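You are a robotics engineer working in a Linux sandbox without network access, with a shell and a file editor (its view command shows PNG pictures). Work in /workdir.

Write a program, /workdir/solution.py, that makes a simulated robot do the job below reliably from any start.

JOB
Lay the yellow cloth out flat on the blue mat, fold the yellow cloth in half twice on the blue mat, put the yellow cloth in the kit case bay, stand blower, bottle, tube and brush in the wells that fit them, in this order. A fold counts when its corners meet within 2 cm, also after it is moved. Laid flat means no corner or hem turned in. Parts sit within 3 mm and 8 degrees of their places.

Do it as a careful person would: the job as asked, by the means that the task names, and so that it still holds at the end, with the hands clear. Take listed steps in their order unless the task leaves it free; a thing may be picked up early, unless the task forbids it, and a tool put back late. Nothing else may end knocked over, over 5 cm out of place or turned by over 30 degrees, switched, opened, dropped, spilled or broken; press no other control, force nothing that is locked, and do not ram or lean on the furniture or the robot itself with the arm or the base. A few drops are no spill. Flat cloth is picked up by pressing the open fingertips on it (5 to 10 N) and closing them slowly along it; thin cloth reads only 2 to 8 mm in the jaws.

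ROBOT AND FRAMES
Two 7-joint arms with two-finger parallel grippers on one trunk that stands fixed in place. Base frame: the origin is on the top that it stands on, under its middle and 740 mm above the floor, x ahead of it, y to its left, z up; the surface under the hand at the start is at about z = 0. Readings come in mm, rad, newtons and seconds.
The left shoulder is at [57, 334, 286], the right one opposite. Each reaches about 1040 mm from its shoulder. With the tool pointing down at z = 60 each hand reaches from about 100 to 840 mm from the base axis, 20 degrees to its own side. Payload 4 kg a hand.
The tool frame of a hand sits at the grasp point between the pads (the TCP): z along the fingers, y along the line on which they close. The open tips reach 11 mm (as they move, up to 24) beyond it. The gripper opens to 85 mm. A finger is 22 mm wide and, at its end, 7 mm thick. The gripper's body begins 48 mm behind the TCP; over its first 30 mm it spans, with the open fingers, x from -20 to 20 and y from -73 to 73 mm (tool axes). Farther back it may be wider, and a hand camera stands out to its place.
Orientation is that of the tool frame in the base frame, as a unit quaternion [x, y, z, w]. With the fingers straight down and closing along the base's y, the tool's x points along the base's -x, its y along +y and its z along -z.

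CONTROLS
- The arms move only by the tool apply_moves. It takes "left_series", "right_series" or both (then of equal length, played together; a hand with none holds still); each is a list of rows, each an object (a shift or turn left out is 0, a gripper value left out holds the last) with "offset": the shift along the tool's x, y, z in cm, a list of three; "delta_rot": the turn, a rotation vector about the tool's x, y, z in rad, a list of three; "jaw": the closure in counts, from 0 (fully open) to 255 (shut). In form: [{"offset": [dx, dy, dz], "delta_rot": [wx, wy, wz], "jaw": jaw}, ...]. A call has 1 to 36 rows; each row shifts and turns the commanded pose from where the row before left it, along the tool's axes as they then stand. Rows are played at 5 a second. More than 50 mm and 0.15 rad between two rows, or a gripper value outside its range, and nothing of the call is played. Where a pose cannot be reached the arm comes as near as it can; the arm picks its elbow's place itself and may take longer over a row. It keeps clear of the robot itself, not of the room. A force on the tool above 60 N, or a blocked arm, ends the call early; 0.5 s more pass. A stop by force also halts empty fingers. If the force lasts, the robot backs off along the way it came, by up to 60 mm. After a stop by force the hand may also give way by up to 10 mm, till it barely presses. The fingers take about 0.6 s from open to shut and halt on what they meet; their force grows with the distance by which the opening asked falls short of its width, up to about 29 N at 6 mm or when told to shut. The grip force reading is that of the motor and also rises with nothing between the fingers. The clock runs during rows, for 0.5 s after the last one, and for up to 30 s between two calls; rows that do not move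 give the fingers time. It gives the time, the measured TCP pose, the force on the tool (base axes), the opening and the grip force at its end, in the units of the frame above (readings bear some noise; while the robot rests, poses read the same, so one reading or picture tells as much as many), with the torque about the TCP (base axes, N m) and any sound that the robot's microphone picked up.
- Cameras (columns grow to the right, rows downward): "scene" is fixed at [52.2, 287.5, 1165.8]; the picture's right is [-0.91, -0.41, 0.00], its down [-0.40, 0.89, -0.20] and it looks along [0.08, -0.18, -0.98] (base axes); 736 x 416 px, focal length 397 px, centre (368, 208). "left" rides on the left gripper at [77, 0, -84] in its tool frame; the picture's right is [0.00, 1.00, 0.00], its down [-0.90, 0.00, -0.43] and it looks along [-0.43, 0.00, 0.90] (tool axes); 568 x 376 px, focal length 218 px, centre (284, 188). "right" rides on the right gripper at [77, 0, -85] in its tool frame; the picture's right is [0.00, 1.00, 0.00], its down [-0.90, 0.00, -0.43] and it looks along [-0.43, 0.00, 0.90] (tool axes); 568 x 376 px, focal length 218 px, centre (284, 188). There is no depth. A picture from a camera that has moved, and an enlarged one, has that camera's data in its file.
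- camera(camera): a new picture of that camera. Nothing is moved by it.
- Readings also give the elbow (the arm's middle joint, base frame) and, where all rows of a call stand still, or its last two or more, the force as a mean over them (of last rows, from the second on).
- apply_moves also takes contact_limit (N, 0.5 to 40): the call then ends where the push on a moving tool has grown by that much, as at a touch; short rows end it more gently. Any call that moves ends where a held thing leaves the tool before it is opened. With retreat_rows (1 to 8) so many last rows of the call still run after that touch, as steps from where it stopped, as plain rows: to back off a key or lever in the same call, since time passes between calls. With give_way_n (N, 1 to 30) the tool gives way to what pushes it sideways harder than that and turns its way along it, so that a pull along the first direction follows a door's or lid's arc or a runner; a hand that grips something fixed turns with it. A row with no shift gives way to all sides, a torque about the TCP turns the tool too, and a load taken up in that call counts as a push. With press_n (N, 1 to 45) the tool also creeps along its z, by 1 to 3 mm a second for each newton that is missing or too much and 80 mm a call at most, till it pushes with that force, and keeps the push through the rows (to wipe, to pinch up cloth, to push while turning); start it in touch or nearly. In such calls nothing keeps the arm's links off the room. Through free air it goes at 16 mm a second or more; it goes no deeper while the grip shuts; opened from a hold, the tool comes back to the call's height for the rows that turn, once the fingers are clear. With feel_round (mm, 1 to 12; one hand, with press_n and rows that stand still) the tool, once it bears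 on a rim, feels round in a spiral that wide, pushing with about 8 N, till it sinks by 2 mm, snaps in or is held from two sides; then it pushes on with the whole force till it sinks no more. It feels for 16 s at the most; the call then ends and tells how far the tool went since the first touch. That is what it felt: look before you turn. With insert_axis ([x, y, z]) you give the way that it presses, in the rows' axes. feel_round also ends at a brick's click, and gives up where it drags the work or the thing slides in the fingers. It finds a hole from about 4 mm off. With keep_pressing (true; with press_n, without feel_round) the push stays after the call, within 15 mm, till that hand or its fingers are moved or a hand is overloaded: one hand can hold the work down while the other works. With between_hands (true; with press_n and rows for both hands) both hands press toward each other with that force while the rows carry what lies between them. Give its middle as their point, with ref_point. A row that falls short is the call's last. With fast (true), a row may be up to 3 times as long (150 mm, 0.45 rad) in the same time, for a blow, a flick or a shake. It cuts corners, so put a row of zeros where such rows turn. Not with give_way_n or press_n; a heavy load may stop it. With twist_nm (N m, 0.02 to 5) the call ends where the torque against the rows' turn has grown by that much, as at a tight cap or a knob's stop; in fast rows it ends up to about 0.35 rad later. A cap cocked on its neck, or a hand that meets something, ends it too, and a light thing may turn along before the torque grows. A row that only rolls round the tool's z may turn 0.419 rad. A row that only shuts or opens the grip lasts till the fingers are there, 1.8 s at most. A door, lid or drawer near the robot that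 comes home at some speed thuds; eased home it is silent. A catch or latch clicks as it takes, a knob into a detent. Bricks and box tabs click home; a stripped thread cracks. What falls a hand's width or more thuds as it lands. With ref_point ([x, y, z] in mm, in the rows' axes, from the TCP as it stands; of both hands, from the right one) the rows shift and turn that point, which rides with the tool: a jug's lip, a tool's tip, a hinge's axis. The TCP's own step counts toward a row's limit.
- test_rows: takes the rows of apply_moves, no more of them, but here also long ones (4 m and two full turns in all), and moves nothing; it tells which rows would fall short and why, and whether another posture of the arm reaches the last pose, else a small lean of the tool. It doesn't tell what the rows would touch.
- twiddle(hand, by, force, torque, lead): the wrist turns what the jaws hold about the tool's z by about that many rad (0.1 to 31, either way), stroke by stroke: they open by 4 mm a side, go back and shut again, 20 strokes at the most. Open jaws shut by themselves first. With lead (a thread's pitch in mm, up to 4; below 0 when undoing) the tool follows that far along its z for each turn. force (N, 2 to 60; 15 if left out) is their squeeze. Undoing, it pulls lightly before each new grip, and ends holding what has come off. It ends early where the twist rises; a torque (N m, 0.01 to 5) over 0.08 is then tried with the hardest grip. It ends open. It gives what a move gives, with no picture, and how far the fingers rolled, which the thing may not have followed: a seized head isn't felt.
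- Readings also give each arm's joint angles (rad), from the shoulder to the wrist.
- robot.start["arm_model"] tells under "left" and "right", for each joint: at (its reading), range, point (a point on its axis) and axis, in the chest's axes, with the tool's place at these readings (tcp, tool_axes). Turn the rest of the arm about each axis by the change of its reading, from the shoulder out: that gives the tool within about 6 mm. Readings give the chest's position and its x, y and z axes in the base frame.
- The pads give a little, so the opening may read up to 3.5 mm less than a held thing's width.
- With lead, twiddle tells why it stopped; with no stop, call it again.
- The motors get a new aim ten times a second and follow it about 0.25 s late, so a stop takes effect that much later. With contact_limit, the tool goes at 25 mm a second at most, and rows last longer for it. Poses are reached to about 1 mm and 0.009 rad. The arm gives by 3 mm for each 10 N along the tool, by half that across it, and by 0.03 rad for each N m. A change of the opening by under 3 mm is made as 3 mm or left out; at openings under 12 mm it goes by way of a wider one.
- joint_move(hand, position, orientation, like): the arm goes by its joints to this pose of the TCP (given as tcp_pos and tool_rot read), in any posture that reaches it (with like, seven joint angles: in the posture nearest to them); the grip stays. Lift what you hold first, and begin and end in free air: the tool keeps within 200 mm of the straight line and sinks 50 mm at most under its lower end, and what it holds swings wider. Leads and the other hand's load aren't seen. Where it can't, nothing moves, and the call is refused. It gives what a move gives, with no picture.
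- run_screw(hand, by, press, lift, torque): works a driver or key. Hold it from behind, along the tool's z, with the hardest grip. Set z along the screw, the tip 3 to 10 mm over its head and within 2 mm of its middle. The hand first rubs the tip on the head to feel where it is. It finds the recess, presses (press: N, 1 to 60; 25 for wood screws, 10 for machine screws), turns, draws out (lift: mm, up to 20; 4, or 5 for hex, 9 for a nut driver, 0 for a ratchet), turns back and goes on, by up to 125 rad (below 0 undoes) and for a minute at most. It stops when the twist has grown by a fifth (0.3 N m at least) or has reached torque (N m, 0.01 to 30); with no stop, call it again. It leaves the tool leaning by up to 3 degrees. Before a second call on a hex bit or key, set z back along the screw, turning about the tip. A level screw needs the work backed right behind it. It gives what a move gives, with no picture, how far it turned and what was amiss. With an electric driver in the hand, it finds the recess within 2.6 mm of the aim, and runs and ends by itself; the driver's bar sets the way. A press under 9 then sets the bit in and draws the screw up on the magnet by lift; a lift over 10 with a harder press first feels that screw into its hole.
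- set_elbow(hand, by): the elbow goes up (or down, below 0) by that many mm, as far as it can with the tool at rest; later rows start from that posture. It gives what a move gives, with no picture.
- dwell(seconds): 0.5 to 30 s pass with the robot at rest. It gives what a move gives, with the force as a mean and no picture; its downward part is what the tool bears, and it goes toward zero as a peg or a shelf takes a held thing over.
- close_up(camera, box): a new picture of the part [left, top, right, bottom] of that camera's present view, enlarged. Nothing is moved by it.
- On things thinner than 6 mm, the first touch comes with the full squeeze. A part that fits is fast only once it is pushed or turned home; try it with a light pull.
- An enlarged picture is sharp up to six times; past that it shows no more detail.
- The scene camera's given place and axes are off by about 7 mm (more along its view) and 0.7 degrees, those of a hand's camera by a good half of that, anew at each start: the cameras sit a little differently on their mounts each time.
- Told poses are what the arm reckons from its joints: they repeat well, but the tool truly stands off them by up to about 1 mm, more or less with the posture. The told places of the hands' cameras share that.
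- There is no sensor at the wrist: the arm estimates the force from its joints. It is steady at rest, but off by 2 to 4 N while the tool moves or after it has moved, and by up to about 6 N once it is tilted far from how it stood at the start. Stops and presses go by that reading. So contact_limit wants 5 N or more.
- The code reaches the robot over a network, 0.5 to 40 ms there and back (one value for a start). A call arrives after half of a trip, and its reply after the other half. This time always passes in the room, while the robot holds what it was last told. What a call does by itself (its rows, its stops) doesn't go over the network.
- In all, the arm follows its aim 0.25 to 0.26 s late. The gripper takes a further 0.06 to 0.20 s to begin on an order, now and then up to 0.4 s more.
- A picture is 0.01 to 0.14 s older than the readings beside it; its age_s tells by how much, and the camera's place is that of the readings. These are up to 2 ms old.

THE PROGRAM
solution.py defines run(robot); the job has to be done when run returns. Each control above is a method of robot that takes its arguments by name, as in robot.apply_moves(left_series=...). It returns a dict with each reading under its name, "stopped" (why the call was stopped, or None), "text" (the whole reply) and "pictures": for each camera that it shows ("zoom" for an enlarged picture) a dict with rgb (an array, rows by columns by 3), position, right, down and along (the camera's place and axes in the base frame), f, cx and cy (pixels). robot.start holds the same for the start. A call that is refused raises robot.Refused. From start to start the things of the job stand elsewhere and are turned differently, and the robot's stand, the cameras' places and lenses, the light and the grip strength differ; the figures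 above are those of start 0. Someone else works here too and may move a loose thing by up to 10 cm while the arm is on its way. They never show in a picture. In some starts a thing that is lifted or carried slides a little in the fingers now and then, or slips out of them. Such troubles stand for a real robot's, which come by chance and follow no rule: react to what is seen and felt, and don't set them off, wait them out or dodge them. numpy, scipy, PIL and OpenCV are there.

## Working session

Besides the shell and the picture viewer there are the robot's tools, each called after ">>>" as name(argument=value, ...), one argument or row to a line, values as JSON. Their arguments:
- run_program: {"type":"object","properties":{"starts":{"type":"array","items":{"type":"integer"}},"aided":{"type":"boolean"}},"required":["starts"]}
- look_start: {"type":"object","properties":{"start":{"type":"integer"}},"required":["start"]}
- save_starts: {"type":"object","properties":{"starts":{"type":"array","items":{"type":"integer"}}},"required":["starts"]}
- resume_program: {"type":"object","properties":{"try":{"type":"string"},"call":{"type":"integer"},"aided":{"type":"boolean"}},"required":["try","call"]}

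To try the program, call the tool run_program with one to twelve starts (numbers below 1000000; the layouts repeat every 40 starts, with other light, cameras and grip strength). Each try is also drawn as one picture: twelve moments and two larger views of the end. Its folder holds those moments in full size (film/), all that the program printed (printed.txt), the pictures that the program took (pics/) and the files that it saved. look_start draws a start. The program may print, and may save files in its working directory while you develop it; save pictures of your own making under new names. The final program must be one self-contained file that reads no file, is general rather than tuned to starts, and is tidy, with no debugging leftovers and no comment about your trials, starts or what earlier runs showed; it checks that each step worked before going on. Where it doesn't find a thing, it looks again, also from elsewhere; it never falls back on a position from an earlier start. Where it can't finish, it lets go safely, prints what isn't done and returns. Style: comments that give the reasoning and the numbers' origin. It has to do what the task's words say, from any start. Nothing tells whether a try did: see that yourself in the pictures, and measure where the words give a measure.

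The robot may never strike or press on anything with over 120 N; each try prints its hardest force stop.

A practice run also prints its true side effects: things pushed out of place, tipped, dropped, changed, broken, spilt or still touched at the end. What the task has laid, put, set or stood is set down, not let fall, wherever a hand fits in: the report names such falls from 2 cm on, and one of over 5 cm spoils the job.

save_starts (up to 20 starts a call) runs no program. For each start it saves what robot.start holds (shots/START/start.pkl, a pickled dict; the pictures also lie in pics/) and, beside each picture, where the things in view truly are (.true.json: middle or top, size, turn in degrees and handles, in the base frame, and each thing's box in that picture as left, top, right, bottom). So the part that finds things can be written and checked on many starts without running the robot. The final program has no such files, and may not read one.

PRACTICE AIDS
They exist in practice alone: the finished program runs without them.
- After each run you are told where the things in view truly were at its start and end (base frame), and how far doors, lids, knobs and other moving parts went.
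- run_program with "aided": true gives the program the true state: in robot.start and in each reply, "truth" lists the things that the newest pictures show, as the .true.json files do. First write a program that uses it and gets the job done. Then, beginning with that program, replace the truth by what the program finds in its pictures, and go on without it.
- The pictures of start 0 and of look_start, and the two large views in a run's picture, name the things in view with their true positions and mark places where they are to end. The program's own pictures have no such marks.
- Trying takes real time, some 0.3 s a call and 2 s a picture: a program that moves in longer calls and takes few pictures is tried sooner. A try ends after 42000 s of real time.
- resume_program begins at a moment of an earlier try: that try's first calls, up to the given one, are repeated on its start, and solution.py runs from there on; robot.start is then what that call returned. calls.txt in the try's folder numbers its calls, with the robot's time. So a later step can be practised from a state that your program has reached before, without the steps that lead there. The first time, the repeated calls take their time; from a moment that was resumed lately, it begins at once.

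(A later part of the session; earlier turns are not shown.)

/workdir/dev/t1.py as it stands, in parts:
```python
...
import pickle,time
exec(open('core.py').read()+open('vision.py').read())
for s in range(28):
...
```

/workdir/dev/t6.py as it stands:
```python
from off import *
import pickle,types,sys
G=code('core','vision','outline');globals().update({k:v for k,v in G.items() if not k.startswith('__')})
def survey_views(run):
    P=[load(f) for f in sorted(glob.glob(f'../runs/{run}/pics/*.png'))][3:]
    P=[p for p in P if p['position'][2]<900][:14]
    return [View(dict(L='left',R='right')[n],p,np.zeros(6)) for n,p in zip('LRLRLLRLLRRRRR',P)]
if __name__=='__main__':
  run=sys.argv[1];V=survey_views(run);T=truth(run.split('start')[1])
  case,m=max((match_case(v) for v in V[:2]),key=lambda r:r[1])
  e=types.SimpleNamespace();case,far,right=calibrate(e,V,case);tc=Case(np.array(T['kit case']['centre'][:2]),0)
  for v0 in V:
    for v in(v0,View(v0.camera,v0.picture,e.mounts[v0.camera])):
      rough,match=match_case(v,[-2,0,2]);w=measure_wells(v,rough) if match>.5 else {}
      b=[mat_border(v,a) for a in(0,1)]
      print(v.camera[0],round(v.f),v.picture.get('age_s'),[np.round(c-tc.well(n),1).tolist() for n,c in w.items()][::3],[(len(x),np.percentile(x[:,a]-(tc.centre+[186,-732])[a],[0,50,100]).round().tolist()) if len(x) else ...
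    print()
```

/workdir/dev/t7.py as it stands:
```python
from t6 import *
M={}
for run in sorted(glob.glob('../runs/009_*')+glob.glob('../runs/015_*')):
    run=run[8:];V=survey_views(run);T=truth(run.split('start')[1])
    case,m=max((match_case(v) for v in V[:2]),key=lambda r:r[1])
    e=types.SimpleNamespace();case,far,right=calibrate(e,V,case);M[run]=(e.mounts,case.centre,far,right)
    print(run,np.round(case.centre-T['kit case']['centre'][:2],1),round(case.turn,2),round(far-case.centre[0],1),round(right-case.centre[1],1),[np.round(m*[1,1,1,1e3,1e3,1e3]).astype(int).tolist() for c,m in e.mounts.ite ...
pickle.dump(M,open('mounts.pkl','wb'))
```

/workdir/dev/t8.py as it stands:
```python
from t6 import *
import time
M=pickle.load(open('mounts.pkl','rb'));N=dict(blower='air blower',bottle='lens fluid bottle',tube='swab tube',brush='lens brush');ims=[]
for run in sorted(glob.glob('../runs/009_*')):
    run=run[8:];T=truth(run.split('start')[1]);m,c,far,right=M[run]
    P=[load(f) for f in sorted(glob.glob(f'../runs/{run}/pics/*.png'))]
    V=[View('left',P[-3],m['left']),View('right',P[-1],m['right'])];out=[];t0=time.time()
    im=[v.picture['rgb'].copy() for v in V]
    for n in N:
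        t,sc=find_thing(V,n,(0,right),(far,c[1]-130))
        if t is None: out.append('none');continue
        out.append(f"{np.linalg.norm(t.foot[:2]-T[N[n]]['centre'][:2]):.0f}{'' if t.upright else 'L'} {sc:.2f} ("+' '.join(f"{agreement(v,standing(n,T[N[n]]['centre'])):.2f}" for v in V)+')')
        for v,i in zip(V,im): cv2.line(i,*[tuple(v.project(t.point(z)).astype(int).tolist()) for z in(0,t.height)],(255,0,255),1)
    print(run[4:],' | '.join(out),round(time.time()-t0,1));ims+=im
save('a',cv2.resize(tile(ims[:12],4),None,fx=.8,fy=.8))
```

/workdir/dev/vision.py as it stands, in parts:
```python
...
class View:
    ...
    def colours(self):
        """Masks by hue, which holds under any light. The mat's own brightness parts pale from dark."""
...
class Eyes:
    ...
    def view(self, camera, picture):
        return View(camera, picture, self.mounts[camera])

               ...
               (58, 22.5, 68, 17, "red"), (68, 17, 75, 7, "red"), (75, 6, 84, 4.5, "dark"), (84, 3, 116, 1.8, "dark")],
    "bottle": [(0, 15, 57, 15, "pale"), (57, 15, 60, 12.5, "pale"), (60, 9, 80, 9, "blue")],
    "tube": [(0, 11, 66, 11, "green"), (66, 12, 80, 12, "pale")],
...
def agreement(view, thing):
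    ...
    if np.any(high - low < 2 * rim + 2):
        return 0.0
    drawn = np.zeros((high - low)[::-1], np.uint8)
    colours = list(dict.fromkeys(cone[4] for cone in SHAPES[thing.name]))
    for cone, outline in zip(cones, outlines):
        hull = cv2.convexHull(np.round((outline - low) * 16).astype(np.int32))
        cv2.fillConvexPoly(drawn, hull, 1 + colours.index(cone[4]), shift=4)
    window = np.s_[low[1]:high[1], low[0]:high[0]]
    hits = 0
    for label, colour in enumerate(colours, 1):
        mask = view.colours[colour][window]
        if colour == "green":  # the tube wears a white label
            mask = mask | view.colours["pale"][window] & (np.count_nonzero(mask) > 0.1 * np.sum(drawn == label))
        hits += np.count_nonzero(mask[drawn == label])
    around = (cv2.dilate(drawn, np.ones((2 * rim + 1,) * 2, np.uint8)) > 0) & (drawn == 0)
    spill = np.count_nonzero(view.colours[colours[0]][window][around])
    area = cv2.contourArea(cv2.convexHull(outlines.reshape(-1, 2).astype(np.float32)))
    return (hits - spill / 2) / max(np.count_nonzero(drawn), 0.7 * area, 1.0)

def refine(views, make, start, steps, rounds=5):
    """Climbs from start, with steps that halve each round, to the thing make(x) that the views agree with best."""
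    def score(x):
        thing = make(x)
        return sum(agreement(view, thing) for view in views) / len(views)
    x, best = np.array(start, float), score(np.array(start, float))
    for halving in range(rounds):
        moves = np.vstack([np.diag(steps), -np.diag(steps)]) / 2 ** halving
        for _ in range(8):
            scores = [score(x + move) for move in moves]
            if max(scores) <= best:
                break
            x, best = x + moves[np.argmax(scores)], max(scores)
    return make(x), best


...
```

View /workdir/pics/a.png

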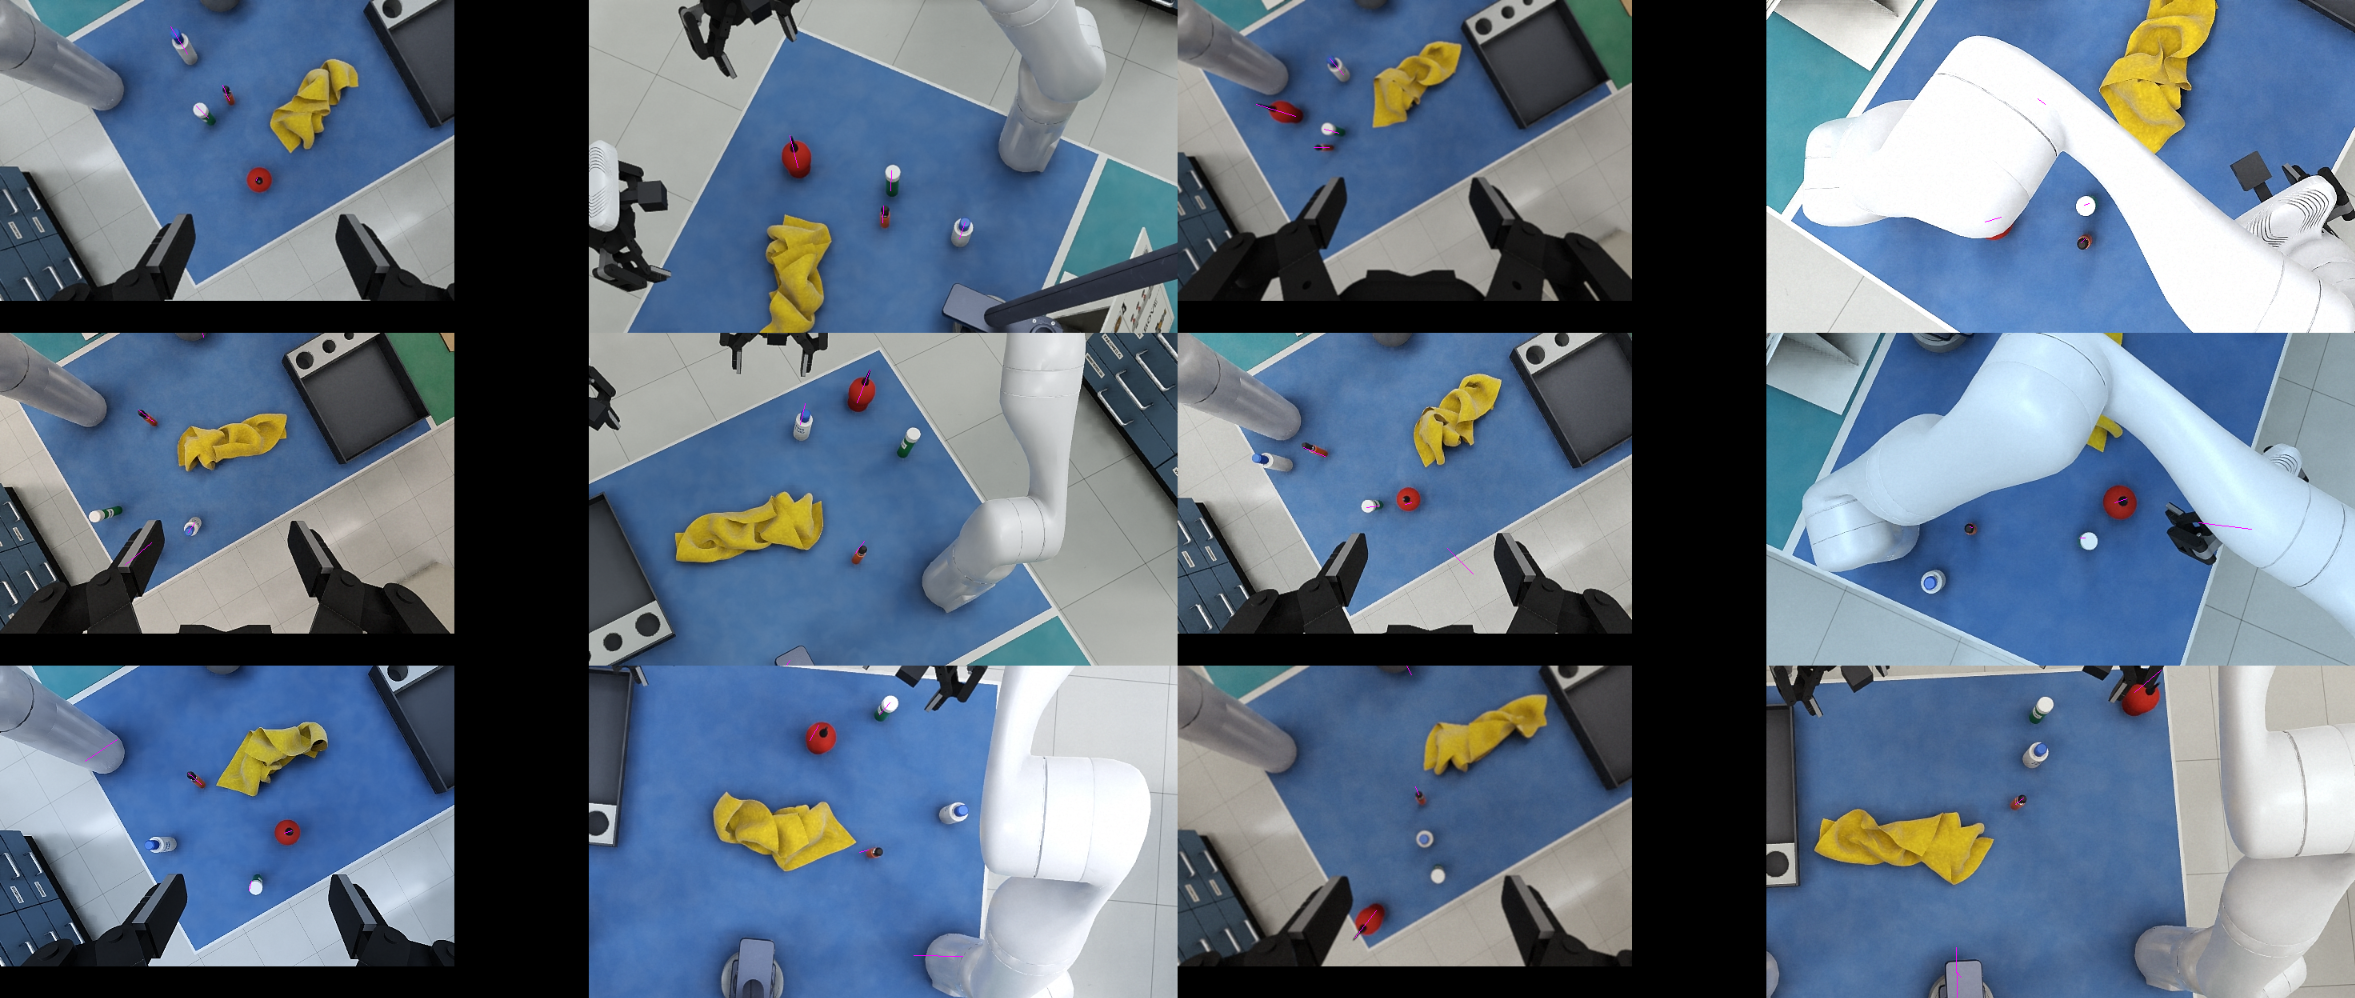

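```bash
cd /workdir/dev; python3 - <<'E'
s=open('vision.py').read()
a=s.index("    hits = 0\n");b=s.index("def refine(")
s=s[:a]+'''    score = 0.0
    for label, colour in enumerate(colours, 1):
        mask, part = view.colours[colour][window], drawn == label
        around = (cv2.dilate(part.astype(np.uint8), np.ones((2 * rim + 1,) * 2, np.uint8)) > 0) & (drawn == 0)
        spill = mask[around].mean() if around.any() and colour != "dark" else 0.0  # fingers and shadows are dark too
        if colour == "green" and np.sum(mask & part) > 0.15 * part.sum():  # the tube wears a white label
            mask = mask | view.colours["pale"][window]
        score += np.sum(mask & part) - spill * part.sum()
    area = cv2.contourArea(cv2.convexHull(outlines.reshape(-1, 2).astype(np.float32)))
    return score / max(np.count_nonzero(drawn), 0.7 * area, 1.0)


'''+s[b:]
s=s.replace('(60, 9, 80, 9, "blue")','(60, 9, 80, 9, "cap")')
open('vision.py','w').write(s)
s=open('t8.py').read().replace("P[-3],m['left']","P[-5],m['left']").replace("P[-1],m['right']","P[-3],m['right']").replace("fx=.8,fy=.8","fx=.7,fy=.7");open('t8.py','w').write(s)
E
python3 t8.py
```

```text
start0 0 0.88 (0.90 0.85) | 2 0.78 (0.00 0.71) | 1 0.85 (0.78 0.78) | 2 0.59 (0.64 0.47) 0.2
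start11 2 0.79 (0.00 0.79) | 1 0.83 (0.50 0.80) | 1 0.87 (0.88 0.77) | 2 0.52 (0.67 0.35) 0.3
start12 2 0.54 (0.79 0.13) | 2 0.79 (0.60 0.71) | 0 0.73 (0.70 0.77) | 0 0.56 (0.31 0.56) 0.4
start15 1 0.88 (0.90 0.76) | 5 0.66 (0.00 0.55) | 3 0.83 (0.85 0.66) | 2 0.58 (0.00 0.55) 0.3
start16 1 0.89 (0.91 0.86) | 1 0.59 (0.65 0.50) | 0 0.74 (0.82 0.64) | 1 0.63 (0.68 0.57) 0.4
start17 1 0.87 (0.91 0.84) | 0 0.71 (0.73 0.67) | 2 0.76 (0.77 0.58) | 1 0.53 (0.62 0.40) 0.2
start18 0 0.85 (0.20 0.85) | 0 0.78 (0.80 0.73) | 1 0.75 (0.69 0.75) | 1 0.59 (0.68 0.43) 0.3
start2 1 0.87 (0.91 0.81) | 1 0.43 (0.55 0.25) | 1 0.82 (0.00 0.79) | 2 0.63 (0.71 0.45) 0.4
start21 0 0.89 (0.92 0.85) | 0 0.84 (0.91 0.77) | 1 0.65 (0.90 0.37) | 3 0.72 (0.00 0.63) 0.3
start5 1 0.88 (0.87 0.79) | 0 0.76 (0.87 0.64) | 1 0.79 (0.85 0.68) | 0 0.54 (0.66 0.42) 0.3
start7 4 0.87 (0.00 0.72) | 3 0.74 (0.70 0.69) | 3 0.88 (0.44 0.70) | 4 0.58 (0.00 0.55) 0.2
start8 1 0.47 (0.92 0.01) | 1 0.72 (0.62 0.71) | 1 0.80 (0.53 0.79) | 1 0.46 (0.55 0.45) 0.4
```

```bash
cd /workdir
grep -n "def \|^class " dev/vision.py | sed -n 20,60p; sed -n '/def take_corner/,/def scan/p' dev/cloth.py | head -5
```

```text
133:    def place(self, local):
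136:    def local(self, xy):
139:    def well(self, name):
142:    def outline(self):
145:    def strip_box(self, margin=25.0):
150:def match_case(view, turns=range(-60, 61, 4)):
173:def measure_well(view, guess, radius):
198:def measure_wells(view, case, names=WELLS):
203:def fit_case(case, wells):
205:    def misfit(x):
213:def mat_border(view, axis):
231:def calibrate(eyes, views, case):
256:    def misfit(x):
287:class Thing:
293:    def height(self):
297:    def radius(self):
301:    def upright(self):
304:    def point(self, height):
307:    def box(self, margin):
313:def standing(name, xy, z=0.0):
317:def lying(name, middle, pointing):
324:def agreement(view, thing):
355:def refine(views, make, start, steps, rounds=5):
357:    def score(x):
371:def candidates(view, name, low, high):
391:def find_thing(views, name, low, high):
393:    def rated(thing):
397:    def best_of(trials, make, steps):
    def take_corner(self, corner):
        """Pinches up a corner of the outline with the left hand. Returns whether it holds."""
        edge = max(corner.before, corner.after, key=lambda edge: edge.length)
        if edge.length > 35 and corner.angle > 60:
            closing, opening = edge.inward, 30.0
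```

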